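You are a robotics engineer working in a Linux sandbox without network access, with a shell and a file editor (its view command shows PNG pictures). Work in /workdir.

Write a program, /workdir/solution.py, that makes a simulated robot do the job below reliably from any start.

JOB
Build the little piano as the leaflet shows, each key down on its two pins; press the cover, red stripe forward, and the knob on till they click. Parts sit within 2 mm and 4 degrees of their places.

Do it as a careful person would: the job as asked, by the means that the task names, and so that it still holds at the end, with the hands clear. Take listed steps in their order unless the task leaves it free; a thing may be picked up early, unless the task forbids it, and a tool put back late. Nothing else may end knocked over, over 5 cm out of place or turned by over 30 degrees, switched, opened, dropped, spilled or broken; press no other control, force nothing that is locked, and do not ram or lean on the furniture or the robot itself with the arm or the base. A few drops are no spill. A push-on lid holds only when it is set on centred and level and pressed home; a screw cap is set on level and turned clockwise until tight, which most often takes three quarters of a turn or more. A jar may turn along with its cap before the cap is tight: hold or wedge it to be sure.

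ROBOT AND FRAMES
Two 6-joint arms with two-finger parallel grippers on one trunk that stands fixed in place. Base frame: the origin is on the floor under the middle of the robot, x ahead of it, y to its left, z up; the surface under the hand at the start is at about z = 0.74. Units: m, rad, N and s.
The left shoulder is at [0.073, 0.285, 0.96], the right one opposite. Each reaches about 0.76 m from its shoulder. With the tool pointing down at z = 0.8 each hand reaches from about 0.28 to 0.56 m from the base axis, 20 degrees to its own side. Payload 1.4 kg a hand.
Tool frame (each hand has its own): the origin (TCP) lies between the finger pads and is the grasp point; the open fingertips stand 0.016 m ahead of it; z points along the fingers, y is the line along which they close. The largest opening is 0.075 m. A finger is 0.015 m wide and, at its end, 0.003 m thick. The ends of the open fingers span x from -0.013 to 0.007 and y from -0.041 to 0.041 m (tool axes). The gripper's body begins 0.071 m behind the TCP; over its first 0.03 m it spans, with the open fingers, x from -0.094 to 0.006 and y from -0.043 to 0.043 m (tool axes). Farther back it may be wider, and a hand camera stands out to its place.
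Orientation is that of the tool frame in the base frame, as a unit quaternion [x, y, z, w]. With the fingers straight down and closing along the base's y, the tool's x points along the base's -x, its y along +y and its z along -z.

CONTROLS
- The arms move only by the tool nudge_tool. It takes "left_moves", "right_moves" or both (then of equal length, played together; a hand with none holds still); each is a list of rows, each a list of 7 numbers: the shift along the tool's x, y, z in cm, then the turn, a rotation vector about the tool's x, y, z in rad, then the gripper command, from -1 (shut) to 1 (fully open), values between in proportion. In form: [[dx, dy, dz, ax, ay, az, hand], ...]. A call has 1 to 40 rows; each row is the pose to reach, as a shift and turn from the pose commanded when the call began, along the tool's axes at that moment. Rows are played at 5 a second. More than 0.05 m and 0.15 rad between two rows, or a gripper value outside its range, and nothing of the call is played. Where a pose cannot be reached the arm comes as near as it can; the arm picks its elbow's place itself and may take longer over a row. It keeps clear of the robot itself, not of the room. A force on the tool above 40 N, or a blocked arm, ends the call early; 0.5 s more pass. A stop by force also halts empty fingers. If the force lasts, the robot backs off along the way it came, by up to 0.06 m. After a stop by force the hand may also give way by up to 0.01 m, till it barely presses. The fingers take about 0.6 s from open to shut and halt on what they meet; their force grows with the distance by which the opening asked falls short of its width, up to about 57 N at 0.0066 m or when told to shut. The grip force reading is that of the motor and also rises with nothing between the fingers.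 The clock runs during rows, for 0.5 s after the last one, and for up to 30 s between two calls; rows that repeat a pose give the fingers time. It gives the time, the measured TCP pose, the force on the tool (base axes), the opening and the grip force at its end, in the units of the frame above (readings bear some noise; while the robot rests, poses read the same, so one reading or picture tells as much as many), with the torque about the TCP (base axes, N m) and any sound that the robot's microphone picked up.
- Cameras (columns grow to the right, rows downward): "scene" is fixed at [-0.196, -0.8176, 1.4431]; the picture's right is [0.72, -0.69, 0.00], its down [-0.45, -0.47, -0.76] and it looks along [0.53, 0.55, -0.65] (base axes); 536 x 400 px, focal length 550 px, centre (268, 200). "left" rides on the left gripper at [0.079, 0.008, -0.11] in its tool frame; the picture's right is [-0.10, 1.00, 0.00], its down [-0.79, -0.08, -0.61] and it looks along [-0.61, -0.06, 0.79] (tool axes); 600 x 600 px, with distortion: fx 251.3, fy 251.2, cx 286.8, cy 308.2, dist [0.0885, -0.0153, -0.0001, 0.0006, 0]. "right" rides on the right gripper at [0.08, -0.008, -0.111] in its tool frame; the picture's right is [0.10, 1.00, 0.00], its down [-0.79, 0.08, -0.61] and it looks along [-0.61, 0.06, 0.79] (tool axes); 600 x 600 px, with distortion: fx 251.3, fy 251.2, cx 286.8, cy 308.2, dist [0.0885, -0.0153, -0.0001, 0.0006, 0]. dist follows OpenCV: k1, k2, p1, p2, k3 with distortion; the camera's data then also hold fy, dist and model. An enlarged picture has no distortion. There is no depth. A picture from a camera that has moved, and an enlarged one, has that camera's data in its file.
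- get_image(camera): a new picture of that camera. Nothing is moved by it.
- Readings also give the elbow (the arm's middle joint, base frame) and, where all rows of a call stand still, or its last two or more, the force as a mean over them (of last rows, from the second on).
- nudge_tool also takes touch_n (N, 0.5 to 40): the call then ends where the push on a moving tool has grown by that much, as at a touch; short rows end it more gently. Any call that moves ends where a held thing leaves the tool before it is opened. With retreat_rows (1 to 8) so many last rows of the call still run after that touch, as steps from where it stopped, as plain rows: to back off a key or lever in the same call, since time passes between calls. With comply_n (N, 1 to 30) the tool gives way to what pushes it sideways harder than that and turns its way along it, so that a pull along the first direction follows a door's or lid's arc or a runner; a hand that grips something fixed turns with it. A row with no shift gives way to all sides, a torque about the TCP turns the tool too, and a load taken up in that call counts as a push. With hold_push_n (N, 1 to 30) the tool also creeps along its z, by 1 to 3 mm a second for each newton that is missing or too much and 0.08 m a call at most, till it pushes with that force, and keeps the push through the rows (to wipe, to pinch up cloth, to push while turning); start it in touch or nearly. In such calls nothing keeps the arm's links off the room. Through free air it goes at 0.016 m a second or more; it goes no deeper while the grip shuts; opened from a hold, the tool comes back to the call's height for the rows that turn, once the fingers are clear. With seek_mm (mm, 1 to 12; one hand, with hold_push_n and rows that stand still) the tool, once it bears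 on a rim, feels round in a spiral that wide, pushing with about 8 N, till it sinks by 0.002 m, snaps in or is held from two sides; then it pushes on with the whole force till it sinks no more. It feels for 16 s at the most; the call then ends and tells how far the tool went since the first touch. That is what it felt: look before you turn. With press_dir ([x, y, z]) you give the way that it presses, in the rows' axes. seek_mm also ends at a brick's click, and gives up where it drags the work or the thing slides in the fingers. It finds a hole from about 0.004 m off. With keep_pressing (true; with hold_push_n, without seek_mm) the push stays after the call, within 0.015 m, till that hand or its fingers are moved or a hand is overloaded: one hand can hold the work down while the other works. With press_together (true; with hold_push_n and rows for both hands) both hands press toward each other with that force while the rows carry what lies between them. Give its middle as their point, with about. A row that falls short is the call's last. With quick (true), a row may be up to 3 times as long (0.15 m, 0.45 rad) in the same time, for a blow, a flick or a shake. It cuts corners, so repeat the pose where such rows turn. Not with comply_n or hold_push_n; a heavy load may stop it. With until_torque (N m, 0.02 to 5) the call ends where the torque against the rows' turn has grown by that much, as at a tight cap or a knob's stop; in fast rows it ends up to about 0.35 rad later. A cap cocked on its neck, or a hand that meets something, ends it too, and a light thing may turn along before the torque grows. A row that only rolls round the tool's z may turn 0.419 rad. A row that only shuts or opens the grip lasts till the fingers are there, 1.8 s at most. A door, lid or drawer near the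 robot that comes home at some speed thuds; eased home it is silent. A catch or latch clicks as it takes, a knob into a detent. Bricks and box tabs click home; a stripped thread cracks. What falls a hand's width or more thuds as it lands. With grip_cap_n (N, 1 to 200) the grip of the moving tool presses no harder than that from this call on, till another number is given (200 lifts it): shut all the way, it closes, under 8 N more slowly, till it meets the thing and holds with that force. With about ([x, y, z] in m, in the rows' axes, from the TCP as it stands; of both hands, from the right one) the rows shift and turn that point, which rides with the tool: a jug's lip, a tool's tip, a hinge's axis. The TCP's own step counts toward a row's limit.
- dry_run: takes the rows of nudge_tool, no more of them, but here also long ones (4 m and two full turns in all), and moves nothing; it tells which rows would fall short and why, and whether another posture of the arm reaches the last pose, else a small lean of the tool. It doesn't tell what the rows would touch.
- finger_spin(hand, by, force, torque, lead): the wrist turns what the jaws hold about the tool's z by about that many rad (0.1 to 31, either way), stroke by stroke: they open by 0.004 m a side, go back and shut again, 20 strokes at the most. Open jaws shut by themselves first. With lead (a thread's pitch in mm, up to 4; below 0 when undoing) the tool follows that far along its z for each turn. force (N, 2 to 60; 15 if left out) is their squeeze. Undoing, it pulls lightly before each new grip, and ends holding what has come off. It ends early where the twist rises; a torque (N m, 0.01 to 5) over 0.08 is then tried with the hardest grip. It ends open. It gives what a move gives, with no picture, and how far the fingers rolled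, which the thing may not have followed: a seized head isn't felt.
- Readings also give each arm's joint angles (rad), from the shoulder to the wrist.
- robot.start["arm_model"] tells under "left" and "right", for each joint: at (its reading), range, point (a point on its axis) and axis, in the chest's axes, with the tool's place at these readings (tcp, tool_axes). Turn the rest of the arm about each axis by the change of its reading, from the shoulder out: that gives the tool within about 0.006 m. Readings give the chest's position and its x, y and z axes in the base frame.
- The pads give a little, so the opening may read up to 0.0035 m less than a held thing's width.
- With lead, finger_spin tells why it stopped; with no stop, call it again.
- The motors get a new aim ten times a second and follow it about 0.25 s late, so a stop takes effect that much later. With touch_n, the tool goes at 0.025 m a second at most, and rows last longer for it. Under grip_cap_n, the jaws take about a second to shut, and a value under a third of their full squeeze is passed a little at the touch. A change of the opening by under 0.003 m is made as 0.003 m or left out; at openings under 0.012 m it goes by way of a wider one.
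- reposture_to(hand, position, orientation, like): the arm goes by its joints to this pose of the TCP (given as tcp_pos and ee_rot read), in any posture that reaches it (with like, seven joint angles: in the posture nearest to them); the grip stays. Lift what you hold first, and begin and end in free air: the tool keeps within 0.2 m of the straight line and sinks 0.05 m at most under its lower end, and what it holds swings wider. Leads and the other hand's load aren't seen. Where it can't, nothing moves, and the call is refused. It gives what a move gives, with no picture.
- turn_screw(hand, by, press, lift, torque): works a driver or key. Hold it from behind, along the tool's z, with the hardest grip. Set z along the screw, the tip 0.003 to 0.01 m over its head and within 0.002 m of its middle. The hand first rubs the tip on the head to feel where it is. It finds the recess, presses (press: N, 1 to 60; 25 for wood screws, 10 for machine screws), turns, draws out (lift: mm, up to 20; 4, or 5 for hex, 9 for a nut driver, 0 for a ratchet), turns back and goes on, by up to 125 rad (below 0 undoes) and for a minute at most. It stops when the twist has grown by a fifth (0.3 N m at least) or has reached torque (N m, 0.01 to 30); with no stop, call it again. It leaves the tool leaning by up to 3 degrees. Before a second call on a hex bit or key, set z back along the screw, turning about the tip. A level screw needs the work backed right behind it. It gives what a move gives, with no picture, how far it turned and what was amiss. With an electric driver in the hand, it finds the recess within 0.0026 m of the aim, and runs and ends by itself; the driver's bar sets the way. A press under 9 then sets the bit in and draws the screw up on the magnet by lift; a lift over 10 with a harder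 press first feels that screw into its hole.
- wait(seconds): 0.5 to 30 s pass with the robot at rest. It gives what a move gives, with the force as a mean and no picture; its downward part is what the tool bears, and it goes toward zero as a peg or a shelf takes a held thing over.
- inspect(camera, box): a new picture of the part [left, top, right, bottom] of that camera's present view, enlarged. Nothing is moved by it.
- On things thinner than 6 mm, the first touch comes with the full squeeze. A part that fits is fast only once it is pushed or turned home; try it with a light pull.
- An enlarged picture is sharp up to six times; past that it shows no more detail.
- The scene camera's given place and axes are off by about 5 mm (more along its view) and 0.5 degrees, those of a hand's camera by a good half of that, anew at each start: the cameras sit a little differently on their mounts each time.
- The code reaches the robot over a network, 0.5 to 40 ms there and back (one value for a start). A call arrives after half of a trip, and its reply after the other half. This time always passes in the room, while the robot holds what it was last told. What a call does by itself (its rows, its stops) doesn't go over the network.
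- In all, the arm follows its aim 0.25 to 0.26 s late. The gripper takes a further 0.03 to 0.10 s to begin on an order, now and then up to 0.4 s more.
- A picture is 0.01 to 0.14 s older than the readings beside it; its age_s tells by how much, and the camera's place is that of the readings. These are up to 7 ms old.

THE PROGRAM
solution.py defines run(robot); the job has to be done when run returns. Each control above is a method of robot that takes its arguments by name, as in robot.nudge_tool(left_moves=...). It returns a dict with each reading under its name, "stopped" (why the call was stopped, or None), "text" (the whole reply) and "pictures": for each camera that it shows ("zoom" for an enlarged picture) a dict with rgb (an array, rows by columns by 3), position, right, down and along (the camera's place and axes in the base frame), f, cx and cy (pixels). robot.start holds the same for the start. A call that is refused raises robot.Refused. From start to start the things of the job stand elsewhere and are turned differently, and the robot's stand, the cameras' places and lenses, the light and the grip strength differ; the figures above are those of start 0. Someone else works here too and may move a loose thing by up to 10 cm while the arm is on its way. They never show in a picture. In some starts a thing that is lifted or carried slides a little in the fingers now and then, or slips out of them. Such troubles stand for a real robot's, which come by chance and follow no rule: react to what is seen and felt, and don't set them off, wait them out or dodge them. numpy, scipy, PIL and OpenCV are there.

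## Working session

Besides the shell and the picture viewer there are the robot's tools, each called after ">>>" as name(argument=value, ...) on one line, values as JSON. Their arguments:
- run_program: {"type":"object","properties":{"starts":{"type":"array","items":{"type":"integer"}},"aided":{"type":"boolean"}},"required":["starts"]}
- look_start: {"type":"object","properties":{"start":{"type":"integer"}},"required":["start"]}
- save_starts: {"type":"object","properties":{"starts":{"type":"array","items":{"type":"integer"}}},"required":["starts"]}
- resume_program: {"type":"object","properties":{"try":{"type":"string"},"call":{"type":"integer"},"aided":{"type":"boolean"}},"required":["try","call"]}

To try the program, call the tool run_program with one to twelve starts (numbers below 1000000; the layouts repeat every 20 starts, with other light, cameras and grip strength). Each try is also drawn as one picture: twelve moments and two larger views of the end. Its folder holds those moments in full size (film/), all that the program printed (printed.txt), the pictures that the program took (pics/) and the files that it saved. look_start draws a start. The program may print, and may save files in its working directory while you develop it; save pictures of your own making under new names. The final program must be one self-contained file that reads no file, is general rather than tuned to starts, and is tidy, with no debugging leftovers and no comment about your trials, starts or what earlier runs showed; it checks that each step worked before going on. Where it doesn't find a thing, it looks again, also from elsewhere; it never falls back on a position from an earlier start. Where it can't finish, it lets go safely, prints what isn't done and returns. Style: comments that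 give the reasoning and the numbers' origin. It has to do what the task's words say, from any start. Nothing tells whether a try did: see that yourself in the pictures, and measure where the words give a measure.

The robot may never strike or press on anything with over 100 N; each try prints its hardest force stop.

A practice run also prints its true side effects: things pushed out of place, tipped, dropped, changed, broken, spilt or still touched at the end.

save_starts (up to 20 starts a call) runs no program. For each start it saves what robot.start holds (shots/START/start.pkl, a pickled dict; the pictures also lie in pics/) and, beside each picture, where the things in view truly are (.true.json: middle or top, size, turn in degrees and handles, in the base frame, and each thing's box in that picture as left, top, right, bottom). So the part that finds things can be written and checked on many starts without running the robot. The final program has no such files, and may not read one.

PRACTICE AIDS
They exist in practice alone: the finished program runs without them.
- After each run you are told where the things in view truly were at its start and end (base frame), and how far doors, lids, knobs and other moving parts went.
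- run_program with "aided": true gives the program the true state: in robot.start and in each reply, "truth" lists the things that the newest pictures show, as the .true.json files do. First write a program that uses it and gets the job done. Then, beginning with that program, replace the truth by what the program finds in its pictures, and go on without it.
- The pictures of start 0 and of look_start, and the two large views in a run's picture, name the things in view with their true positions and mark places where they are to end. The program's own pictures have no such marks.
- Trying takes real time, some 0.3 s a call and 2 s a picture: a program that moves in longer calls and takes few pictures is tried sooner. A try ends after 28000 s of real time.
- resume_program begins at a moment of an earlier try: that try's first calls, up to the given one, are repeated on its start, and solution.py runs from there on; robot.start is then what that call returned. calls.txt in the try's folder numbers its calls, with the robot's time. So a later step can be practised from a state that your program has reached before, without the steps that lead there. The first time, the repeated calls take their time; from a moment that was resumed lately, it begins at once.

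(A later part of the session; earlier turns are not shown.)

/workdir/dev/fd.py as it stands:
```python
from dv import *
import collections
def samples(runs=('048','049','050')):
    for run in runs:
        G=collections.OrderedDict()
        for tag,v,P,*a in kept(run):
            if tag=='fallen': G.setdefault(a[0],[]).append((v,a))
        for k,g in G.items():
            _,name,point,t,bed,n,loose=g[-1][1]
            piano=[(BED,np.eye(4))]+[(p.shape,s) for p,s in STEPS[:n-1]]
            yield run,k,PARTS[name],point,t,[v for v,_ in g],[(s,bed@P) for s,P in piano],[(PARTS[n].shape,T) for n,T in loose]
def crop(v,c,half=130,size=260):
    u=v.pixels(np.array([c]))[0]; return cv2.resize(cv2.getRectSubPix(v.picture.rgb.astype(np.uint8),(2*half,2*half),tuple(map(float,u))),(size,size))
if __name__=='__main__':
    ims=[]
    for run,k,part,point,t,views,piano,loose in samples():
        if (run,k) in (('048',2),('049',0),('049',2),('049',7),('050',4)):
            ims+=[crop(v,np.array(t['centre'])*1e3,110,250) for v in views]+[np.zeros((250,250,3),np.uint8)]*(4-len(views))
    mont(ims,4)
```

```bash
cd /workdir; cat src/i_work.py
```

```text
# ----------------------------------------------------------------------------------------
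# Handling
# ----------------------------------------------------------------------------------------

TIP = np.array([[0, 0, FINGERTIP]])
TIP_CORNERS = np.array([(x, 0, z) for x, z in ((6, 16), (-4.4, 16), (-11.7, 8.7))])
RIM_SEEN = 0.11             # contrast of a rim under a key; shadows alone stay below 0.1
PRESS = 28.                 # N; push fits need up to 30, and the arm presses a little harder than told
# The bed is dragged by a cheek: hold, width, cost, and the key that would leave no room for a finger.
HANDLES = [((-117.4, 14, 20), 44.8, 0., 0), ((101.4, 14, 20), 12.8, 1., 7)]


def squared(grasp, part):
    """The grasp once the pads have drawn the part to their middle and set it square."""
    y = part.short_axis * np.sign(part.short_axis @ grasp[:3, 1])
    z = unit(grasp[:3, 2] - y * (y @ grasp[:3, 2]))
    return pose(np.array([np.cross(y, z), y, z]).T, grasp[:3, 3] - y * (y @ grasp[:3, 3]))


def hole_errors(part, T):
    """Where each hole is, from where it belongs; T is the part's pose from its seat."""
    return apply(T, part.holes) - part.holes


class Worker(Planner):
    # -- the bed

    def track_bed(self, view, others=(), pictures=None):
        """Measures the bed from nearby; False if it is not where it was."""
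        pivot = apply(inv(self.bed), view.arm.tool[:3, 3]) * [1, 1, 0] + [0, 0, KEY_LEVEL]

        def refined(guess):
            return view.fit(self.piano, guess, [3, 3, 2, .008, .008, .015], others, WIDE[1:], pivot=pivot, pictures=pictures)

        fit = refined(self.bed)
        if fit.score < 0.7:         # from another posture it may have seemed to lie a centimetre off
            starts = [shift(x, y) for x, y in product((0, -9, 9), repeat=2)]
            rough = view.fit(self.piano, self.bed, [12, 12, 3, .01, .01, .06], others, WIDE, starts, pivot)
            fit = max(fit, refined(rough.pose), key=lambda fit: fit.score)
        log('   bed', fit.shares * 100, brief(inv(self.bed) @ fit.pose))  #D
        keep('bed', view, pictures or [view.picture], len(self.piano), self.bed, fit.pose, fit.score, view.arm.part and view.arm.part.name, view.arm.grasp)  #D
        if fit.score > FAIR:
            self.bed = fit.pose
        return fit.score > FAIR

    def bed_path(self, goal):
        """Poses that lead the bed to goal. It is turned where its corners (154 mm out) have room."""
        start, end = apply(self.bed, BED_MIDDLE), apply(goal, BED_MIDDLE)
        yaw = yaw_of(self.bed)
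        angle = wrap(yaw_of(goal) - yaw)
        stops = [(*start, yaw), (*end, yaw + angle)]
        if abs(angle) > 15 * DEG:
            y = np.concatenate([seen.outline[:, 1] for seen in self.loose])
            right, left = y[y < start[1]].max(initial=-1e3) + 180, y[y > start[1]].min(initial=1e3) - 180
            hub = max(end[0], self.near + 135), np.clip(end[1], right, left) if right < left else (left + right) / 2, end[2]
            stops[1:1] = [(*hub, yaw), (*hub, yaw + angle)]
        path = []
        for a, b in zip(np.array(stops), np.array(stops[1:])):
            count = math.ceil(max(np.linalg.norm(b[:2] - a[:2]) / 10, abs(b[3] - a[3]) / 0.07, 1))
            path += [flat(*a + (b - a) * (i + 1) / count) @ shift(*-BED_MIDDLE) for i in range(count)]
        return path

    def best_stroke(self, path):
        """The arm and grasp that carry the bed farthest along path, with the width there and that part of path."""
        options = []
        handles = [handle for *handle, key in HANDLES if key >= len(self.piano) - 1]
        for arm, (hold, width, cost), heading, pitch in product(self.arms, handles, (90 * DEG, -90 * DEG), PITCHES[:5]):
            grasp = grasp_pose(hold, heading, pitch)
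            clear = takewhile(lambda T: arm.clearance(T @ grasp) > 15, [self.bed] + path)
            strains = list(takewhile(math.isfinite, (self.strain(arm, T @ grasp) for T in clear)))
            if len(strains) > 1:
                cost += (pitch / 0.3) ** 2 + np.mean(strains) + (len(strains) <= len(path)) * (12 - 8 * len(strains) / len(path))
                options.append((cost, arm, grasp, width, path[:len(strains) - 1]))
        return min(options, key=lambda option: option[0])[1:] if options else None

    def drag_bed(self, arm, grasp, width, path):
        """One stroke along path. The bed slides on its feet."""
        log('stroke', arm.side, width, brief(grasp), len(path), len(path))  #D
        self.go(arm, shift(z=HOVER) @ self.bed @ grasp)
        arm.jaws(width + 18)
        before = self.bed
        if not self.track_bed(View(arm)) or np.linalg.norm(untwist(inv(before) @ self.bed)[:3]) > 15:
            return
        arm.settle(shift(z=20) @ self.bed @ grasp, TIP, (3, 4), 3)
        arm.glide(self.bed @ grasp, 4.)
        arm.jaws(0)
        if abs(arm.width - width + 1.5) < 4:
            grasp = inv(self.bed) @ arm.tool
            arm.play([arm.joints(T @ grasp) for T in path + path[-1:]])
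            for _ in range(3):          # the soft arm trails under the bed's friction
                if arm.halted:
                    break
                tip, aim = apply(arm.tool, TIP)[0], apply(path[-1] @ grasp, TIP)[0]
                lag, angle = np.clip(aim - tip, -15, 15)[:2], yaw_of(path[-1] @ grasp @ inv(arm.tool))
                log('   lag', lag, angle / DEG, arm.reply[arm.side + '_wrist_force'])  #D
                arm.play([arm.solve(flat(*tip[:2] + lag, 0, 0.7 * angle) @ shift(*-tip[:2]) @ arm.command)[0]] * 3)
            arm.play([arm.q] * 3)
            self.bed = path[-1]
        arm.jaws(width + 14)
        arm.glide(shift(z=30) @ arm.tool, 6.)
        self.rise(arm, CLEAR_HEIGHT)

    def place_bed(self):
        """Turns the bed to face the robot, where both arms reach it well."""
        cost = self.bed_costs(STEPS[len(self.piano) - 1:])
        for _ in range(6):
            least, goal = self.best_bed_pose(cost)
            log('bed at', brief(self.bed), cost(self.bed), 'goal', brief(goal), least)  #D
            stroke = cost(self.bed) > least + 1.5 and self.best_stroke(self.bed_path(goal))
            if not stroke:
                break
            self.drag_bed(*stroke)
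            self.seek_bed()
        self.placed = apply(self.bed, BED_MIDDLE)

    # -- picking up

    def see_again(self, way):
        """Looks at the part that the hand hovers over. False if it no longer lies as it did."""
        seen, view = way.seen, View(way.arm)
        again = view.examine(seen.part, seen.pose, self.obstacles, (0, -6, 6))
        if again.score < GOOD:      # from another posture it may have seemed to lie a centimetre off
            guesses = [seen.pose @ shift(*side * seen.part.short_axis) for side in (-12, 0, 12)]
            rough = max((view.fit_lying(seen.part, T, self.obstacles, (0, -10, 10)) for T in guesses), key=lambda s: s.score)
            again = view.examine(seen.part, rough.pose, self.obstacles, (0, -6, 6))
        log('   again', again.score, again.lead, brief(inv(seen.pose) @ again.pose), again.pose[2, 3])  #D
        if again.score < GOOD:
            seen.views = 0
            return False
        same_way = seen.part.round or again.pose[:3, 1] @ seen.pose[:3, 1] > 0
        if not same_way and again.lead < seen.lead / 2:
            again.pose, same_way = reversed_pose(seen.part, again.pose), True
        seen.pose, seen.lead = again.pose, max(seen.lead, again.lead)
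        if seen.part not in PUSH_FITS:
            seen.rim = view.rim_contrast(seen.part, seen.pose)
            log('   rim', seen.rim)  #D
        return same_way

    def see_closer(self, way):
        """A last look from just above the part, which takes out what the arm erred on its way down."""
        seen, view = way.seen, View(way.arm)
        pictures = [view.close_up(apply(seen.pose, seen.part.shape.corners))]
        starts = view.likely_slips(pictures[0], seen.pose, SHARP.middle, 0.01)[:1] if seen.part is SHARP else [np.eye(4)]
        spread = np.r_[1.5 + 2.5 * seen.part.long_axis[:2], 1.5, .005, .005, 1e-3 if seen.part.round else .01]
        fit = view.fit(seen.part.body, seen.pose, spread, self.obstacles, WIDE[1:] if seen.part in WHITES else NARROW, starts, seen.part.middle, pictures)
        log('   closer', fit.score, brief(inv(seen.pose) @ fit.pose))  #D
        keep('closer', view, pictures, seen.part.name, seen.pose, fit.pose, fit.score)  #D
        if fit.score > FAIR:
            seen.pose = fit.pose
        return fit.shares.max() > GOOD      # its sides are still where they were

    def let_go(self, arm, room):
        """Opens the fingers by room and lifts them off the part."""
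        arm.part = None
        arm.jaws(arm.gripped + 2 + room)        # the pads have given by about 2 mm
        arm.glide(shift(z=30) @ arm.tool, 4.)

    def pick(self, way):
        """Picks a part up; False if that failed."""
        arm, seen, part = way.arm, way.seen, way.seen.part
        room = np.clip(self.finger_room(seen) - 6, 7, 20)       # a finger is up to 6 mm thick there
        log('pick', part.name, way.note, 'room', room)  #D
        self.go(arm, shift(z=HOVER) @ way.pick)
        arm.jaws(part.width + room)
        if not self.see_again(way):
            return False
        above = shift(z=part.high[2] - part.hold[2] + 5)
        arm.settle(above @ way.pick, TIP, (room / 6, 4), 4)
        if not self.see_closer(way):
            return False
        if seen.rim > RIM_SEEN and seen.prised < RIM / 3:
            self.prise(way, seen.pose)
            return False
        for tolerance in (1.8, 2.3, math.inf):
            arm.glide(way.pick, 3.)
            log('   at pick', (apply(arm.tool, TIP) - apply(way.pick, TIP))[0])  #D
            if arm.halted:
                seen.refused = arm.clearance(way.pick)
                arm.glide(shift(z=30) @ arm.tool, 4.)
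                return False
            if abs((apply(arm.tool, TIP) - apply(way.pick, TIP))[0, 2]) < tolerance:
                break
            arm.glide(above @ way.pick, 4.)
            arm.settle(above @ way.pick, TIP, (room / 6, 2), 3)
        grasp = squared(inv(way.pick @ inv(way.approach)) @ arm.tool, part)
        if way.slant:
            arm.jaws(part.width + 0.5)      # tips the part square to the pads before they press hard
        arm.take(part, grasp)
        log('   width', arm.width, brief(grasp))  #D
        if not -5 < arm.width - part.width < 2.5:
            self.let_go(arm, room)
            self.lose(seen)
            return False
        gripped = arm.tool
        arm.glide(shift(z=25) @ gripped, 4.)
        if self.tray_hangs(way):
            arm.glide(gripped, 4.)
            self.let_go(arm, room)
            self.prise(way, gripped @ inv(grasp))
            return False
        self.loose.remove(seen)
        return True

    def tray_hangs(self, way):
        """Whether a rim that ran under the key's rear hole is still there now that the key is lifted."""
        arm, seen = way.arm, way.seen
        if seen.rim < RIM_SEEN or seen.prised > 5:
            return False
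        steps = View(arm).rim_steps(seen.part, arm.tool @ inv(arm.grasp), 55)
        log('   hangs', seen.rim, np.linalg.norm(steps, axis=2).max(1) * 100)  #D
        return np.linalg.norm(steps, axis=2).max() > 0.6 * seen.rim

    def prise(self, way, T):
        """Works a key at T up off the rim that is wedged in its rear hole.

        The fingertips stand on the rim and grip it there. Rolled about one of them, it comes up
        by about 3 mm, and the tray feels no pull.
        """
        arm, part = way.arm, way.seen.part

        def rolled(tool, side, angle):
            pivot = pose(T[:3, :3], apply(tool, TIP)[0]) @ shift(side * (part.width / 2 + 3))
            return pivot @ turn(y=side * angle) @ inv(pivot) @ tool

        options = product([T @ grasp_pose((0, REAR_PIN, RIM), 90 * DEG, pitch) for pitch in PITCHES[:3]], (-1, 1))
        tool, side = max(options, key=lambda option: min(0.7, *(arm.margin(rolled(*option, angle)) for angle in (0, 0.6))))
        log('   prise', brief(inv(T) @ tool), side, [round(arm.margin(rolled(tool, side, a)), 2) for a in (0, 0.6)])  #D
        arm.settle(shift(z=17) @ tool, TIP, (1.5, 3), 3)
        arm.glide(shift(z=-7) @ tool, 3.)
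        arm.take(part, inv(T) @ arm.tool)
        tool = arm.tool
        log('   on rim', apply(inv(T) @ tool, TIP), arm.width)  #D
        lead = np.zeros(2)          # against the soft arm's drift, which would drag the tray
        for angle, height in ((0.2, -4), (0.4, -4), (0.6, -4), (0.6, 6), (0.4, 6), (0.2, 6), (0, 6), (0, 4)):
            goal = rolled(tool, side, angle)
            arm.glide(shift(*lead, height) @ goal)
            lead += 0.5 * (apply(goal, TIP) - apply(arm.tool, TIP))[0, :2]
        self.let_go(arm, 9)
        way.seen.prised += 1

    def fit_held(self, view, pictures):
        """Measures how the part sits in the fingers. It can slide along them and swing between them."""
        arm, part = view.arm, view.arm.part
        guess, pivot = arm.tool @ inv(arm.grasp), apply(arm.grasp, (0, 0, 10))
        along, across = part.long_axis, part.short_axis

        def spread(slide, sink, swing):
            return np.r_[0.6 + slide * along + (0, 0, sink), ((0.01 + swing * across)[:2]), 1e-3 if part.round else 0.01]

        if part is SHARP:
            fit = max((view.fit(part.body, guess, spread(6, 1, 0.05), (), (3, 2, 2), [start], pivot, pictures[1:])
                       for start in view.likely_slips(pictures[1], guess, pivot, 0.45)[:4]), key=lambda fit: fit.support.prod())
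        else:
            fit = view.fit(part.body, guess, spread(1.5, 0.5, 0.007), self.obstacles, WIDE[1:], pivot=pivot, pictures=pictures)
            log('   held', fit.shares * 100, fit.support, brief(inv(guess) @ fit.pose))  #D
            if fit.score < 0.65:
                starts = [shift(*pivot) @ turn(*angle * across) @ shift(*slide * along - pivot)
                          for angle in (0, 0.1, -0.1, 0.2, -0.2, 0.35, -0.35) for slide in (0, 6, -6)]
                moved = view.fit(part.body, guess, spread(8, 3, 0.2), self.obstacles, WIDE[1:], starts, pivot, pictures)
                fit = moved if moved.shares.sum() > fit.shares.sum() + 0.25 else fit      # chance gains less
        log('   hold', fit.shares * 100, fit.support, brief(inv(guess) @ fit.pose))  #D
        keep('held', view, pictures, part.name, guess, fit.pose, fit.score)  #D
        if fit.score > FAIR:
            arm.grasp = inv(fit.pose) @ arm.tool
        return fit.score > FAIR

    def set_down(self, arm, spot):
        """Lays the held part down on spot. False if something is in the way there."""
        T = spot.pose @ arm.grasp
        log('set down', brief(spot.pose))  #D
        self.go(arm, shift(z=HOVER) @ T)
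        clutter = View(arm).clutter(spot)
        log('   clutter', len(clutter))  #D
        if len(clutter) > 15:
            self.clutter += clutter
            return False
        arm.settle(shift(z=20) @ T, TIP, (3, 4), 2)
        arm.glide(shift(z=-1) @ T)
        if arm.tool[2, 3] > T[2, 3] + 7:
            self.clutter.append(spot.middle[:2])
            self.rise(arm, CLEAR_HEIGHT)
            return False
        lying = arm.tool @ inv(arm.grasp)
        spot.pose, spot.views = flat(*lying[:2, 3], spot.pose[2, 3], yaw_of(lying)), 2
        self.loose.append(spot)
        self.let_go(arm, 12)
        return True

    def put_aside(self, arm):
        """Lays the held part down on the nearest free spot within reach."""
        held, relief, hand = Sighting(arm.part, arm.tool @ inv(arm.grasp), 1.), self.relief(), hand_points(arm.width + 14)

        def cost(spot):
            T = spot.pose @ arm.grasp
            in_the_way = max(0., -relief.gaps(apply(T, hand), True).min()) + 1.5 * (spot.pose[2, 3] < LEVEL)
            return self.strain(arm, T) + 0.002 * np.linalg.norm(spot.middle - held.middle) + in_the_way

        for _ in range(6):
            spot = min(self.spots(held, behind=True), key=cost, default=None)
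            if spot and cost(spot) < 12 and self.set_down(arm, spot):
                return spot
        raise Stuck("there is no room to lay the %s down" % arm.part.name)

    # -- putting in

    def over(self, arm, seat, height):
        """The tool's pose that holds its part height above seat."""
        return self.bed @ seat @ shift(z=height) @ arm.grasp

    def within_reach(self, arm, seat):
        """Whether the held part can be put in. Leaning by over 35 degrees, the hand would meet the piano."""
        poses = [self.over(arm, seat, height) for height in (0, 40)]
        return min(map(arm.margin, poses)) > 0 and -poses[0][2, 2] > math.cos(35 * DEG)

    def hover(self, arm, seat):
        """Where the held part is looked at. A sharp shows best against the white of E and F."""
        height = HOVER - 10
        if arm.part is SHARP:
            eye = apply(arm.grasp, arm.mount[:3, 3])
            front = SHARP.low[1] + (SHARP.low[1] - eye[1]) * (height - KEY_HEIGHT) / eye[2]
            T = self.over(arm, shift(-PITCH, -54 - front, KEY_LEVEL), height)
            if arm.margin(T) > 0:
                return T
        return self.over(arm, seat, height)

    def measure(self, arm, seat, refit=True):
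        """The held part's hole errors, with it and the bed seen in the same pictures.

        None if either is not seen.
        """
        view, corners = View(arm), arm.part.shape.corners
        pictures = [view.picture, view.close_up(apply(arm.tool @ inv(arm.grasp), corners[corners[:, 1] > -45]))]
        if not self.track_bed(view, arm.load, pictures):
            self.rise(arm, CLEAR_HEIGHT)
            self.seek_bed()
            return None
        if refit and not self.fit_held(view, pictures):
            return None
        errors = hole_errors(arm.part, inv(self.bed @ seat) @ arm.tool @ inv(arm.grasp))
        log('  holes', errors.ravel())  #D
        return errors

    def line_up(self, arm, seat):
        """Brings the holes right over their pins, whose points catch within about 1.5 mm."""
        part = arm.part
        height = part.pins.max() + 4
        for n in range(8):
            if not self.within_reach(arm, seat):
                return False
            arm.settle(self.over(arm, seat, height), apply(inv(arm.grasp), part.holes), (0.5 if n else 2.5, 1.5), 4)
            errors = None if arm.halted else self.measure(arm, seat, part is not SHARP)
            if errors is None:
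                return False
            if np.linalg.norm(errors[:, :2], axis=1).max() < 0.7 + 0.07 * n and np.abs(errors[:, 2] - height).max() < 2.5:
                return True
        return False

    def lower(self, arm, seat):
        """Slides the part down its pins as far as the fingers have room. True if it is on all of them."""
        part = arm.part
        height = max(0., part.beside + 0.7 - seat[2, 3] - apply(arm.grasp, TIP_CORNERS)[:, 2].min())
        arm.glide(self.over(arm, seat, height))
        log('   glide', height, hole_errors(part, inv(self.bed @ seat) @ arm.tool @ inv(arm.grasp)).ravel(), arm.reply[arm.side + '_wrist_force'])  #D
        errors = self.measure(arm, seat, part is not SHARP)
        if part in PUSH_FITS and errors is not None and errors[:, 2].max() > height + 4.5:
            arm.press(12., seek_mm=4)       # their holes are tight, so it feels round for them
            log('   sought', arm.clicks)  #D
            if arm.clicks:
                return True
            errors = self.measure(arm, seat)
        if errors is None:
            return False
        # A pin that is not yet well inside its hole has to be right under it.
        allowed = np.where(errors[:, 2] < part.pins - 3, 2.5, 1.5)
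        return (errors[:, 2] < height + 4.5).all() and (np.linalg.norm(errors[:, :2], axis=1) < allowed).all()

    def insert(self, arm, seat):
        """Brings the held part onto its pins. If it catches, it is tried again a little to the side."""
        for dx, dy in ((0, 0), (0, 0), (0, 1.2), (0, -1.2), (0.8, 0), (-0.8, 0)):
            aim = seat @ shift(dx, dy)
            if arm.halted or not self.within_reach(arm, seat):
                return False
            self.go(arm, self.hover(arm, seat))
            if self.measure(arm, seat) is not None and self.line_up(arm, aim):
                if self.lower(arm, aim):
                    return True
                arm.glide(shift(z=25) @ arm.tool, 3.)
        return False

    # -- making sure

    def feel(self, arm, part, seat, grasp, point, force=0.):
        """How high a point of a part's top stands above its place, felt with shut fingertips.

        They are aimed 6 mm too low, which makes some 4 N; with force they then press that hard.
        """
        T = self.bed @ seat @ pose(grasp[:3, :3], (*point[:2], part.high[2])) @ shift(z=-FINGERTIP)
        arm.jaws(0)
        if np.linalg.norm((apply(arm.tool, TIP) - apply(T, TIP))[0, :2]) > 4:
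            self.go(arm, shift(z=35) @ T)
            arm.settle(shift(z=20) @ T, TIP, (2, 3), 3)
        lowest = apply(T, TIP_CORNERS)[:, 2].min() - apply(T, TIP)[0, 2]
        arm.glide(shift(z=-6 - lowest) @ T, 3.)
        if force:
            arm.press(force)
        height = apply(inv(self.bed @ seat) @ arm.tool, TIP_CORNERS)[:, 2].min() - part.high[2]
        log('  felt', height, arm.clicks, arm.reply[arm.side + '_wrist_force'])  #D
        arm.glide(shift(z=25) @ arm.tool, 6.)
        return height

    def seat_part(self, arm, seat):
        """Lets go of the part that is on its pins and sees it home.

        None if it is home, else how high it has stayed above its seat.
        """
        part, grasp = arm.part, arm.grasp
        if part not in PUSH_FITS:
            self.let_go(arm, 7)
            height = self.feel(arm, part, seat, grasp, (0, apply(grasp, TIP)[0, 1]))
            return None if abs(height) < 2.5 else height        # on a pin's point it stands 5 mm or more higher
        if not arm.clicks:
            arm.press(PRESS)
        log('  pressed', arm.clicks, hole_errors(part, inv(self.bed @ seat) @ arm.tool @ inv(grasp)).ravel())  #D
        self.let_go(arm, 7)
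        for point in [*part.holes * 0.8, part.hold]:
            if not arm.clicks:
                height = self.feel(arm, part, seat, grasp, point, PRESS + 2)
        return None if arm.clicks or height < 1.5 else height

    def take_back(self, arm, part, grasp, T):
        """Grips a part that has stayed on top of its pins, at about T, and lifts it off."""
        arm.jaws(part.width + 9)
        arm.settle(shift(z=25) @ T @ grasp, TIP, (1.5, 3), 3)
        arm.glide(T @ grasp, 3.)
        if not arm.take(part, squared(inv(T) @ arm.tool, part)):
            arm.part, arm.gripped = part, part.width
            raise Slipped
        arm.glide(shift(z=30) @ arm.tool, 3.)

    def put_in(self, arm, seat):
        """Puts the held part in its seat; failing that, it is laid aside."""
        part, arm.clicks = arm.part, 0
        for _ in range(3):
            if not self.insert(arm, seat):
                break
            grasp = arm.grasp
            height = self.seat_part(arm, seat)
            if height is None:
                return True
            self.take_back(arm, part, grasp, self.bed @ seat @ shift(z=max(height, 0)))
        self.put_aside(arm)
        return False

    def fetch(self, part, seat):
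        """One try at bringing a part to its seat, if need be by way of a new grasp; True if it is home."""
        if np.linalg.norm(apply(self.bed, BED_MIDDLE) - self.placed) > 30:
            self.place_bed()
        target, spot = self.bed @ seat, None
        way = min((self.best_way(self.ways_to_pick(seen), target) for seen in self.sightings(part)),
                  key=lambda option: option[0])[1]
        if way is None:
            way, spot = self.best_detour(self.sightings(part)[0], target)
        if way is None:
            raise Stuck("the %s cannot be brought to its place" % part.name)
        if not self.pick(way):
            return False
        if not spot:
            return self.put_in(way.arm, seat)
        if not self.set_down(way.arm, spot):
            self.put_aside(way.arm)
        return False
```

```bash
cd /workdir; cat src/g_bench.py src/h_plan.py
```

```text
# ----------------------------------------------------------------------------------------
# Learning the robot's errors and where things lie
# ----------------------------------------------------------------------------------------

class Stuck(Exception):
    """The job cannot go on."""


class Bench:
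    """The two arms and what is known of the table."""

    def __init__(self, robot):
        self.arms = [Arm(robot, "left"), Arm(robot, "right")]
        self.bed = None                     # its pose in the base frame
        self.placed = np.zeros(3)           # where its middle was left for the work
        self.piano = [(BED, np.eye(4))]     # the bed and the parts that are on it
        self.loose = []                     # sightings
        self.random = np.random.default_rng(0)      # so that a try that has failed is not just repeated
        self.fallen = False                 # whether the part in work may lie any way up
        self.clutter = []                   # points on the trays where something unknown lies
        self.floors = []                    # outlines that are known to lie within a tray
        self.near, self.far = 0., math.inf  # x of the table's edge, and x beyond which the leaflet may stand

    @property
    def obstacles(self):
        return [(shape, self.bed @ P) for shape, P in self.piano]

    # -- getting about

    def other(self, arm):
        return self.arms[arm is self.arms[0]]

    def rise(self, arm, height):
        """Lifts the tool straight up to height, or as far as it can go."""
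        T = arm.tool
        lifts = [dz for dz in np.linspace(height - T[2, 3], 0, 6) if dz > 3 and arm.margin(shift(z=dz) @ T) > 0]
        if lifts:
            arm.move(shift(z=lifts[0]) @ T, 20.)

    def park(self, arm):
        rest = downward(260, math.copysign(430, arm.base[1]), 980)
        if np.linalg.norm(arm.tool[:3, 3] - rest[:3, 3]) > 50:
            self.rise(arm, CLEAR_HEIGHT)
            arm.move(rest)

    def go(self, arm, T):
        """Brings arm to T, over everything on the table, with the other arm out of the way."""
        self.park(self.other(arm))
        if np.linalg.norm((arm.tool - T)[:2, 3]) > 25:
            self.rise(arm, CLEAR_HEIGHT)
        arm.move(T)

    def look_at(self, point, distance=350., roll=0., slant=0., least_lean=0., arms=None):
        """A view of point from the nearer arm that can give one, or None."""
        for arm in sorted(arms or self.arms, key=lambda arm: np.linalg.norm(arm.base[:2] - point[:2])):
            T = arm.viewpoint((*point[:2], LEVEL + 10), distance, roll, slant, least_lean)
            if T is not None:
                self.go(arm, T)
                return View(arm)
        return None

    # -- the bed

    def seek_bed(self):
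        """Looks for the bed where it was last, and then all over the room between the arms."""
        points = [(400, -30), (330, -150), (330, 100), (480, -150), (480, 100)]
        if self.bed is not None:
            points.insert(0, self.bed[:2, 3])
        for roll in (0., 0.7):
            for point in points:
                view = self.look_at(np.array(point), roll=roll)
                fit = view and view.find_bed(self.piano, point, 200, view.arm.load)
                if fit:
                    self.bed = fit.pose
                    return
        raise Stuck("the key bed is not to be found")

    def fit_fingers(self, arm, close_ups):
        """The camera's true place on the hand, from the fingers' outlines. It is off by some mm."""
        guess, body = inv(MOUNT[arm.side]), gripper(arm.width)
        fits = [Fit(close_ups, body[:2], guess, [3, 3, 3, .005, .005, .005], [(PALM, guess)], (7, 5, 3, 2, 2),
                    MOUNT[arm.side][:3, 3], guess @ shift(dx, dy)) for dx in (-5, 0, 5) for dy in (-2, 2)]
        fit = max(fits, key=lambda fit: fit.shares.sum())
        log('fingers', arm.side, fit.shares * 100, brief(MOUNT[arm.side] @ fit.pose))  #D
        return inv(fit.pose)

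    def bed_views(self, arm):
        """Motor angles with the bed's pose in the camera, from postures that differ in every joint."""
        views, close_ups = [], []
        for distance, roll, slant, lean in ((330, 0, 0, 0), (260, 0.8, 0.25, 0), (260, -0.8, -0.25, 0),
                                            (300, 0, 0, 0.5), (230, -1.2, 0, 0), (230, 1.2, 0, 0)):
            middle = apply(self.bed, BED_MIDDLE)
            view = self.look_at(middle, distance, roll, slant, lean, [arm])
            fit = view and view.find_bed(self.piano, middle, 130)
            if fit:
                views.append((arm.q.copy(), fit.seen))
                self.bed = fit.pose
            if view and len(close_ups) < 4:
                close_ups.append(arm.enlarged((190, 230, 390, 430)))
            log('bed view', arm.side, fit and fit.score)  #D
        return views, self.fit_fingers(arm, close_ups)

    def calibrate(self):
        """Finds each joint's offset, such that all views of the bed agree on one level pose.

        The readings are up to 6 degrees off; afterwards the views agree within about a millimetre.
        If they do not, the bed has been moved in between, and they are taken again.
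        """
        for _ in range(3):
            self.seek_bed()
            views, mounts = zip(*[self.bed_views(arm) for arm in self.arms])
            if min(map(len, views)) < 4:
                continue

            def mount(x, k):        # the fingers tell the turn less well than the place
                return mounts[k] @ shift(z=150) @ twist(x[10 + 12 * k:16 + 12 * k]) @ shift(z=-150)

            def misfits(x):
                bed = inv(flat(x[0], x[1], LEVEL + x[3], x[2]))
                return np.array([untwist(bed @ arm.forward(q + x[4 + 12 * k:10 + 12 * k]) @ mount(x, k) @ seen)
                                 for k, arm in enumerate(self.arms) for q, seen in views[k]])

            spread = np.r_[1., ([0.04] * 6 + [0.5] * 3 + [0.006] * 3) * 2]
            x = least_squares(lambda x: np.r_[x[3:] / spread, (misfits(x) / [1.2, 1.2, 1, .004, .004, .004]).ravel()],
                              np.r_[self.bed[:2, 3], yaw_of(self.bed), np.zeros(25)], loss="soft_l1", x_scale="jac").x
            errors = np.linalg.norm(misfits(x)[:, :3], axis=1)
            log('calibrated', errors, x[3], x[4:10] * 1e3, x[16:22] * 1e3)  #D
            if np.sort(errors)[-2] < 4.5:
                for k, arm in enumerate(self.arms):
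                    arm.offsets, arm.mount = x[4 + 12 * k:10 + 12 * k], mount(x, k)
                self.bed = flat(x[0], x[1], LEVEL + x[3], x[2])
                return
        raise Stuck("the views of the key bed do not agree")

    # -- the loose parts

    def enter(self, seen):
        """Notes a sighting. One at the same place from another view confirms it."""
        for old in self.loose:
            if old.part is seen.part and np.linalg.norm(old.middle - seen.middle) < 8:
                self.loose.remove(old)
                seen.views += old.views
                if seen.part is SHARP:
                    seen.lead += math.copysign(old.lead, old.pose[:3, 1] @ seen.pose[:3, 1])
                    if seen.lead < 0:
                        seen.pose, seen.lead = old.pose, -seen.lead
                break
        self.loose.append(seen)

    def lose(self, seen):
        """Notes that a part has fallen or been upset near seen."""
        self.loose = [other for other in self.loose if other is not seen] + [seen]
        seen.views, self.fallen = 0, True

    def sightings(self, part):
        """Those seen from two places, which no picture on the leaflet can be; the surest first."""
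        return sorted((seen for seen in self.loose if seen.part is part and seen.views > 1),
                      key=lambda seen: -seen.views - seen.score)

    def missing(self, parts):
        return [part for part in set(parts) if len(self.sightings(part)) < parts.count(part)]

    def survey(self, point, wanted, **viewpoint):
        view = self.look_at(np.array(point), **viewpoint)
        if view:
            found = view.loose_parts(point, 210, wanted, self.obstacles)
            log('survey', np.array(point), viewpoint, *['%s%d/%d' % (s.part.name, 100 * s.score, 100 * s.lead) for s in found])  #D
            keep('survey', view, [view.picture], point)  #D
            for seen in found:
                self.enter(seen)

    @property
    def table(self):
        """Points from which all of the table within reach is seen."""
        return [np.array([x, self.bed[1, 3] + dy]) for dy in (-300, 300, 0, -450, 450) for x in (320, 480)]

    def seek(self, parts, places):
        """Looks over places, from one side after the other, till parts are found lying upright."""
        for viewpoint in ({}, dict(roll=1.2, distance=320.), dict(roll=-1.2, distance=320.),
                          dict(roll=0.7, slant=0.2, distance=300.)):
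            for point in places:
                if self.missing(parts):
                    self.survey(point, self.missing(parts), **viewpoint)
            for seen in [seen for seen in self.loose if seen.views == 1]:
                if seen in self.loose and seen.part in self.missing(parts):
                    self.survey(seen.middle[:2], self.missing(parts), **{**viewpoint, "distance": 280.})
        return not self.missing(parts)

    def take_stock(self):
        """Finds all parts. The trays lie about 0.3 m to either side of the bed."""
        x, y, _ = apply(self.bed, BED_MIDDLE)
        parts = [part for part, _ in STEPS]
        trays = [(x + dx, y + dy) for dy in (290, -300) for dx in (-50, 50)]
        if not self.seek(parts, trays) and not self.seek(parts, self.table):
            raise Stuck("not found: " + ", ".join(part.name for part in self.missing(parts)))
        self.loose = [seen for part in set(parts) for seen in self.sightings(part)[:parts.count(part)]]
        points = np.vstack([seen.outline for seen in self.loose])
        self.floors = [ConvexHull(side) for side in (points[points[:, 1] > y], points[points[:, 1] < y]) if len(side)]
        self.near = min(apply(self.bed, BED.corners)[:, 0].min(), points[:, 0].min() - 25)
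        self.far = max([x + 180] + [seen.middle[0] + 45 for seen in self.loose])

# ----------------------------------------------------------------------------------------
# Choosing grasps, and a place for the bed
# ----------------------------------------------------------------------------------------

FINGERTIP = 16.
HOVER = 55.                 # from this far above a grasp the camera sees the whole part
PITCHES = np.array([0, 10, -10, 20, -20, 28]) * DEG
SLANTS = np.array([0, 6, -6, 11, -11, 16, -16]) * DEG
REGRASP_COST = 6.
# Corners of the hand's bulk in the tool frame: fingers' backs, body and camera.
BULK = np.array([(x, side * y, z) for x, y, z in ((-60, 50, -60), (6, 50, -60), (-94, 43, -71), (105, 30, -100))
                 for side in (-1, 1)])


def grasp_pose(hold, heading, pitch, slant=0.):
    """The tool's pose with its fingertips at hold. Pitch leans it along heading, slant across."""
    return flat(*hold, heading) @ turn(x=slant) @ turn(y=math.pi - pitch) @ shift(z=-FINGERTIP)


def grasp_on(part, backward, pitch, slant=0.):
    """The fingers close across the part, and the camera rides over one end of it.

    A key is put in with the camera over its front. The cover is held off its middle, which
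    brings its near end into the picture.
    """
    heading = math.atan2(part.long_axis[1], part.long_axis[0]) + math.pi * backward
    hold = part.hold - (18 * part.long_axis * (-1) ** backward if part is COVER else 0)
    return grasp_pose(hold, heading, pitch, slant)


def pin_shape():
    pins = Shape(9.)
    for part, seat in STEPS:
        for (x, y, z), height in zip(apply(seat, part.holes), part.pins):
            pins.add(drum(x, y, 2, 0, z + height, 4), WHITE, edges="none")
    return pins


def hand_points(opening):
    """Points on the outlines of the fingers and on the near side of the hand's bulk."""
    fingers = [apply(P, shape.edges[::5, :3]) for shape, P in gripper(opening)[:2]]
    return np.vstack([*fingers, BULK, HAND_HULL[:6], [(x, y, -59) for x in (-94, -45, 7) for y in range(-66, 67, 22)]])


class Relief:
    """The height of the table and of the things on it, in cells of 2 mm."""

    CORNER, CELLS = np.array([50, -700]), np.array([350, 700])

    def __init__(self, things):
        x, y = (low + 1 + 2. * np.arange(n) for low, n in zip(self.CORNER, self.CELLS))
        eye, grid = shift(z=1e5) @ turn(x=math.pi), np.stack(np.meshgrid(x, -y, [1e5 - LEVEL]), -1)
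        depth = cast([(shape, inv(eye) @ P) for shape, P in things], grid.reshape(-1, 3))[0]
        self.height = np.maximum(1e5 - depth, TABLE).reshape(grid.shape[:2])
        self.grown = cv2.dilate(self.height, np.ones((3, 3)))

    def gaps(self, points, grown=False):
        """How far points are above it; grown widens each thing by one cell."""
        x, y = np.moveaxis(np.clip((points[..., :2] - self.CORNER) / 2, 0, self.CELLS - 1).astype(int), -1, 0)
        return points[..., 2] - (self.grown if grown else self.height)[y, x]


class Way:
    """A way to pick a part up."""

    def __init__(self, cost, arm, seen, backward, pitch, slant, spin):
        self.cost, self.arm, self.seen, self.slant, self.spin = cost, arm, seen, slant, spin
        self.grasp = grasp_on(seen.part, backward, pitch)
        self.approach = grasp_on(seen.part, backward, pitch, slant)
        self.note = '%s back%d pitch%d slant%d cost%.1f' % (arm.side, backward, round(pitch / DEG), round(slant / DEG), cost)  #D

    @property
    def pick(self):
        """The tool's pose. The knob has no front, so its own turn is left out."""
        T = self.seen.pose
        return (flat(*T[:3, 3], self.spin) if self.seen.part.round else T) @ self.approach


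class Planner(Bench):
    @property
    def known(self):
        return self.obstacles + [(seen.part.shape, seen.pose) for seen in self.loose if seen.views > 1]

    def relief(self):
        return Relief(self.known + [(pin_shape(), self.bed)])

    def strain(self, arm, T):
        """A cost for working at T and just above it; infinite if that is out of reach."""
        # The leaflet stands behind the farthest things, and leans back by a quarter of its height.
        bulk = apply(T, BULK)
        if (bulk[:, 0] > self.far + 0.25 * (bulk[:, 2] - LEVEL)).any():
            return math.inf
        margin = arm.margin(T)
        if margin > 0.1:
            margin = min(margin, arm.margin(shift(z=HOVER) @ T) + 0.1)
        stretch = max(0., arm.solve(T)[1] - 485)        # a nearly straight arm lands badly
        return max(0., 0.8 - margin) ** 2 * 2 + (stretch / 12) ** 2 if margin > 0.1 else math.inf

    def ways_to_pick(self, seen, any_end=False):
        part, ways = seen.part, []
        for arm in self.arms:
            if np.linalg.norm((seen.middle - arm.base)[:2]) > 720:
                continue
            bearing = math.atan2(*(seen.middle - arm.base)[1::-1])
            for backward in (0, 1) if any_end or part is COVER else (0,):
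                for pitch in PITCHES:
                    options = []
                    for slant in SLANTS:
                        way = Way((pitch / 0.3) ** 2 + (slant / 0.2) ** 2, arm, seen, backward, pitch, slant, bearing - 90 * DEG)
                        if all(way.cost < other.cost for other in options):
                            way.cost += self.strain(arm, way.pick) + 10 * (arm.clearance(way.pick) < seen.refused + 4)
                            options.append(way)
                    ways += [way for way in sorted(options, key=lambda way: way.cost)[:1] if way.cost < math.inf]
        return sorted(ways, key=lambda way: way.cost)

    def best_way(self, ways, target):
        """The cheapest of ways that also reaches target with the part, as (cost, way)."""
        best = math.inf, None
        for way in ways:
            if way.cost >= best[0]:
                break
            T = target @ way.grasp
            stretch = max(0., way.arm.solve(shift(z=20) @ T)[1] - 470)      # the pins call for more care than a pick
            cost = way.cost + self.strain(way.arm, T) + (stretch / 20) ** 2
            if cost < best[0]:
                best = cost, way
        return best

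    def placeable(self, part, target):
        return any(self.strain(arm, target @ grasp_on(part, backward, pitch)) < math.inf
                   for pitch in PITCHES for arm in self.arms for backward in range(1 + (part is COVER)))

    def finger_room(self, seen):
        """The gap beside a part where it is gripped, up to 30 mm."""
        part, gaps = seen.part, [30.]
        for other in self.loose:
            if other is not seen and other.views > 1:
                points = apply(inv(seen.pose) @ other.pose, other.part.outline) - part.hold
                gaps += list(np.abs(points[np.abs(points @ part.long_axis) < 35] @ part.short_axis) - part.width / 2)
        return min(gaps)

    def spots(self, seen, behind=False):
        """Places on the trays' floors, or behind the bed, to set a part down 18 mm clear of all else."""
        part, floors = seen.part, [(floor, LEVEL) for floor in self.floors]
        if behind:
            floors.append((ConvexHull(apply(self.bed, box(-130, 100, 110, 160, 0, 0))[:, :2]), TABLE))
        taken = cKDTree(np.vstack([other.outline for other in self.loose if other is not seen and other.views != 1]
                                  + [apply(self.bed, BED_OUTLINE)[:, :2]] + self.clutter))
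        for floor, z in floors:
            step, heading = (25, 0.) if z == LEVEL else (10, yaw_of(self.bed))
            xs, ys = (np.arange(low + 10, high, step) for low, high in zip(floor.min_bound, floor.max_bound))
            for x, y, yaw in product(xs, ys, heading + np.arange(12) * 30 * DEG):
                spot = Sighting(part, flat(x, y, z, yaw) @ shift(-part.middle[0], -part.middle[1]), 1.)
                points = spot.outline
                if ((points @ floor.equations[:, :2].T + floor.equations[:, 2]).max() < 5
                        and taken.query(points)[0].min() > 18):
                    yield spot

    def best_detour(self, seen, target):
        """For a part that no grasp brings to target: a way to pick it up, and a spot from which one does."""
        ways, best = self.ways_to_pick(seen, any_end=True), (math.inf, None, None)
        for spot in self.spots(seen):
            cost, way = self.best_way(ways, spot.pose)
            cost += 0.002 * np.linalg.norm(spot.middle - seen.middle)
            if cost < best[0]:
                best = min(best, (cost + self.best_way(self.ways_to_pick(spot), target)[0], way, spot),
                           key=lambda option: option[0])
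        return best[1:]

    def crowding(self, bed):
        """How far the bed at this pose would reach into the trays, which end up to 30 mm beyond the parts."""
        points = apply(inv(bed), np.vstack([apply(seen.pose, seen.part.outline) for seen in self.loose if seen.views > 1]))
        gaps = np.maximum(BED.corners.min(0) - points, points - BED.corners.max(0))[:, :2].max(1)
        return max(0., 34 - gaps.min())

    def bed_costs(self, steps):
        """A function that tells how hard steps would be with the bed at a given pose."""
        spare = {part: self.sightings(part) for part, _ in steps}
        picks = [(part, seat, self.ways_to_pick(spare[part].pop(0))) for part, seat in steps if spare[part]]

        def cost(bed):
            total = 0.
            for part, seat, ways in picks:
                direct = self.best_way(ways, bed @ seat)[0]
                total += min(direct, REGRASP_COST) if direct < math.inf or self.placeable(part, bed @ seat) else 100
            return total
        return cost

    def best_bed_pose(self, cost):
        """Where to put the bed: facing the robot, and no nearer to the table's edge than things lie now."""
        middle = apply(self.bed, BED_MIDDLE)
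        options = []
        for yaw in np.arange(-120, -59, 10) * DEG:
            nearest = self.near - apply(turn(z=yaw), BED.corners - BED_MIDDLE)[:, 0].min() + 10
            for x in np.arange(max(nearest, 280), max(nearest, middle[0]) + 20, 30):
                for y in middle[1] + np.array([0, -15, 15, -30, 30, -45, 45]):
                    T = flat(x, y, self.bed[2, 3], yaw) @ shift(*-BED_MIDDLE)
                    effort = 0.4 * self.crowding(T) + 0.003 * np.linalg.norm(middle[:2] - (x, y)) + (yaw + 90 * DEG) ** 2
                    options.append((effort, T))
        best = math.inf, None
        for effort, T in sorted(options, key=lambda option: option[0]):
            if effort < min(best[0], 4):
                best = min(best, (effort + cost(T), T), key=lambda option: option[0])
        return best
```

```bash
cd /workdir; python3 dev/lr.py 056 | cut -c1-2500 | head -60; cat dev/t51.py; cat dev/xe.py
```

```text
== 056_start35
h0.41 h0.33 L 0.36 [415 -158 746] T (([428, -155, 746]), 90, 71.0) found (89, -138) | draw [415 -158 752] [7 -29 0 ] 0.03 right 0.00 on top [-0 -0 -1] [0, -0, 4] h0.40 L 0.43 [415 -158 746] T (([429, -156, 746]), 90, 90.0) found (85, -98) | draw [415 -158 752] [-0 -30 0] 0.02 right 0.00 on top [-0 -0 -1] [1, -0, 4] h0.41 L 0.43 [414 -158 746 ] T (([428, -155, 746]), 90, 90.0) found (87, -105) | draw [414 -158 752] [-0 -30 0] 0.02 right 0.00 on top [-0 -0 -1 ] [0, -0, 6] h0.41 L 0.42 [415 -158 745] T (([428, -155, 746]), 90, 90.0) found (90, -139) | draw [415 -158 751] [-7 -29 0 ] 0.02 right 0.00 on top [0 -0 -0] [1, -0, 5] h0.39 L 0.42 [415 -158 745] T (([428, -155, 746]), 90, 90.0) found (89, -136) | draw [415 -158 751] [15 -26 0] 0.03 right 0.00 on top [-1 -0 -1] [0, 0, 5] h0.43 L 0.45 [416 -159 746] T (([429, -156, 746]), 90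, 90.0) found (82, -93) | draw [416 -159 752] [21 -21 0 ] 0.02 right 0.00 on top [-0 -1 -1] [0, 0, 5] h0.42 L 0.44 [417 -159 746 ] T (([431, -156, 746]), 90, 91.0) found (85, -97) | draw [417 -159 752] [15 -26 0] 0.03 right 0.00 on top [0 0 -1 ] [0, 0, 5] h0.48 L 0.49 [418 -160 747] T (([431, -158, 746]), 90, 101.0) found (75, -90) | draw [418 -160 753] [21 -21 0 ] 0.03 right 0.00 on top [-0 -0 -2] [0, -0, 4] h0.59 L 0.61 [427 -169 747] T (([441, -167, 746]), 90, 89.0) found (91, 159) | H 6.45 right [270 90 0] grip 26.20 meet 0.48 take 11.40 set h0.24 h0.31 L 0.33 [377 115 753] T (([365, 166, 758]), 0, 91.0) found (160, 90) | draw [377 115 768] [7 29 0 ] 0.02 left 0.00 on top [-1 -0 -6] [0, -0, 0] h0.27 L 0.28 [377 114 752] T (([365, 166, 758]), 0, 91.0) found (167, 91) | draw [377 114 766] [7 29 0 ] 0.03 left 0.00 on top [0 -0 -5] [0, 0, -0] h0.27 L 0.28 [381 113 752] T (([365, 166, 758]), 0, 91.0) found (165, 91) | draw [381 113 766] [0 30 0] 0.03 left 0.00 on top [-0 0 -6] [0, 0, 1] h0.27 L 0.28 [378 114 752] T (([365, 167, 758]), 0, 91.0) found (165, 91) | draw [378 114 767] [7 29 0 ] 0.02 left 0.00 on top [-0 -0 -6] [1, 0, 1] h0.29 L 0.29 [378 113 753] T (([365, 167, 758]), 0, 91.0) found (166, 91) | draw [378 113 767] [15 26 0] 0.03 left 0.00 on top [-0 -0 -6 ] [1, -0, 0] h0.28 L 0.30 [374 113 754 ] T (([365, 167, 758]), 0, 91.0) found (166, 91) | draw [374 113 768] [-15 26 0] 0.02 left 0.00 on top [-0 0 -5] [0, 0, 0] h0.31 L 0.32 [381 114 756] T (([364, 169, 758]), 0, 91.0) found (22, 91) | draw [381 114 768] [21 21 0 ] 0.03 left 0.00 on top [-0 -0 -5] [0, 0, 0] h0.31 h0.36 L 0.36 [383 116 753] T (([364, 169, 758]), 0, 91.0) f
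from fd import *
def overlay(v, part, T, c, half=110, size=220):
    im = v.picture.rgb.astype(np.uint8).copy()
    X = apply(T, part.shape.edges[:, :3]); Y = apply(inv(v.camera), X)
    vis = cast([(part.shape, inv(v.camera) @ T)], Y)[0] > Y[:, 2] - 1
    for u in v.pixels(X[vis]).round().astype(int):
        if 0 <= u[0] < 600 and 0 <= u[1] < 600: im[u[1], u[0]] = (0, 255, 0)
    u = v.pixels(np.array([c]))[0]; return cv2.resize(cv2.getRectSubPix(im, (2 * half, 2 * half), tuple(map(float, u))), (size, size))
if __name__ == '__main__':
    import os, piano; piano.log = print; ims = []; done = {}; DONE = pickle.load(open('done.pkl', 'rb')) if os.path.exists('done.pkl') else {}
    for run, k, part, point, t, views, piano, loose in samples():
        t0 = time.time(); c = np.array(t['centre']) * 1e3 + {'048': (-12, -2, 0), '049': (-11, -4, 0), '050': (-10, 11, 0)}[run]
        known = piano + loose + done.get(run, [])
        if sys.argv[1:] and part.name not in sys.argv[1:]: done.setdefault(run, []).append((part.shape, DONE[run, k])); continue
        h = Hunt(part, views, known, point); T = h.best(h.bars(520))[1]; h.align(T); s, T = h.best([T]); s2 = 0
        if part is KNOB: T = h.hole_down(T); print(T[:3, 2])
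        done.setdefault(run, []).append((part.shape, T)); dt = time.time() - t0; DONE[run, k] = T
        print(run, k, part.name, 'err', (apply(T, part.middle) - c).round(), 'tilt', t['tilt'], round(tilt_of(T) / DEG), 'yaw', t['yaw'], round(math.degrees(math.atan2(T[1, 0], T[0, 0]))), ' '.join('%.2f/%d' % (f[0], np.linalg.norm(untwist(inv(T) @ f[1])[3:]) / DEG) for f in h.tried), 'chance %.2f' % s2, round(dt))
        ims.append(overlay(views[0], part, T, c, 100, 200))
    mont(ims, 7)
    pickle.dump(DONE, open('done.pkl', 'wb'))

def drop(w, part, seat, rng):
    target = w.bed @ seat
    for _ in range(3):
        if not w.sightings(part): w.find_again(part, seat)
        way = min((w.best_way(w.ways_to_pick(s), target) for s in w.sightings(part)), key=lambda o: o[0])[1]
        if way is None: way = w.ways_to_pick(w.sightings(part)[0], True)[0]
        if w.pick(way): break
    else: return
    arm = way.arm
    w.rise(arm, CLEAR_HEIGHT)
    stage, angle = rng.uniform(0.1, 1.), rng.uniform(-1, 1) * TILT
    P = blend(arm.tool, w.hover(arm, seat), stage); P[2, 3] = max(P[2, 3], CLEAR_HEIGHT - 10)
    for f in (1, -1, 0.5, -0.5, 0):
        if arm.margin(P @ turn(x=angle * f)) > 0.1: break
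    arm.move(P @ turn(x=angle * f))
    at = arm.tool @ inv(arm.grasp); arm.part = None
    arm.jaws(part.width + 14)
    w.lose(Sighting(part, at, 0.))
    arm.jaws(75); w.rise(arm, CLEAR_HEIGHT + 30)
    log('DROPPED', part.name, stage, angle * f / DEG, apply(at, part.middle))
TILT = 0.7
_locate = Builder.locate
def locate(self, part, point):
    T = _locate(self, part, point)
    name = {'sharp': 'sharp key', 'cover': 'key cover', 'knob': 'volume knob'}.get(part.name, part.name.lower() + ' note key')
    arm = max(self.arms, key=lambda a: abs(abs(a.tool[1, 3]) - 430) + abs(a.tool[2, 3] - 980))
    c = [t for t in arm.robot.get_image(camera=arm.side).get('truth', []) if t['name'] == name]
    p = point[:2] if T is None else apply(T, part.middle)[:2]
    t = min(c, key=lambda t: np.linalg.norm(np.array(t['centre'][:2]) * 1e3 - p), default=None)
    log('TRUTH', t and (np.array(t['centre']) * 1e3, t['tilt'], t['yaw']), 'found', T is not None and (round(tilt_of(T) / DEG), round(math.degrees(math.atan2(T[1, 0], T[0, 0])))))
    return T
Builder.locate = locate
def run(robot):
    w = restore(Builder, Counted(robot), STATE); rng = np.random.default_rng(SEED)
    try:
        for part, seat in STEPS[len(w.piano) - 1:LAST]:
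            checkpoint(w, part.name)
            try:
                if not w.fallen: drop(w, part, seat, rng); checkpoint(w, 'dropped')
            except Slipped:
                a = next(a for a in w.arms if a.part); w.lose(Sighting(part, a.tool @ inv(a.grasp), 0.)); a.part = None; a.jaws(75); log('DROPPED by itself')
            w.add(part, seat)
        print('built')
    except Stuck as e:
        print(e); log('STUCK', e)
    finally:
        pickle.dump(KEPT, open('kept.pkl', 'wb'))
    w.withdraw()
```

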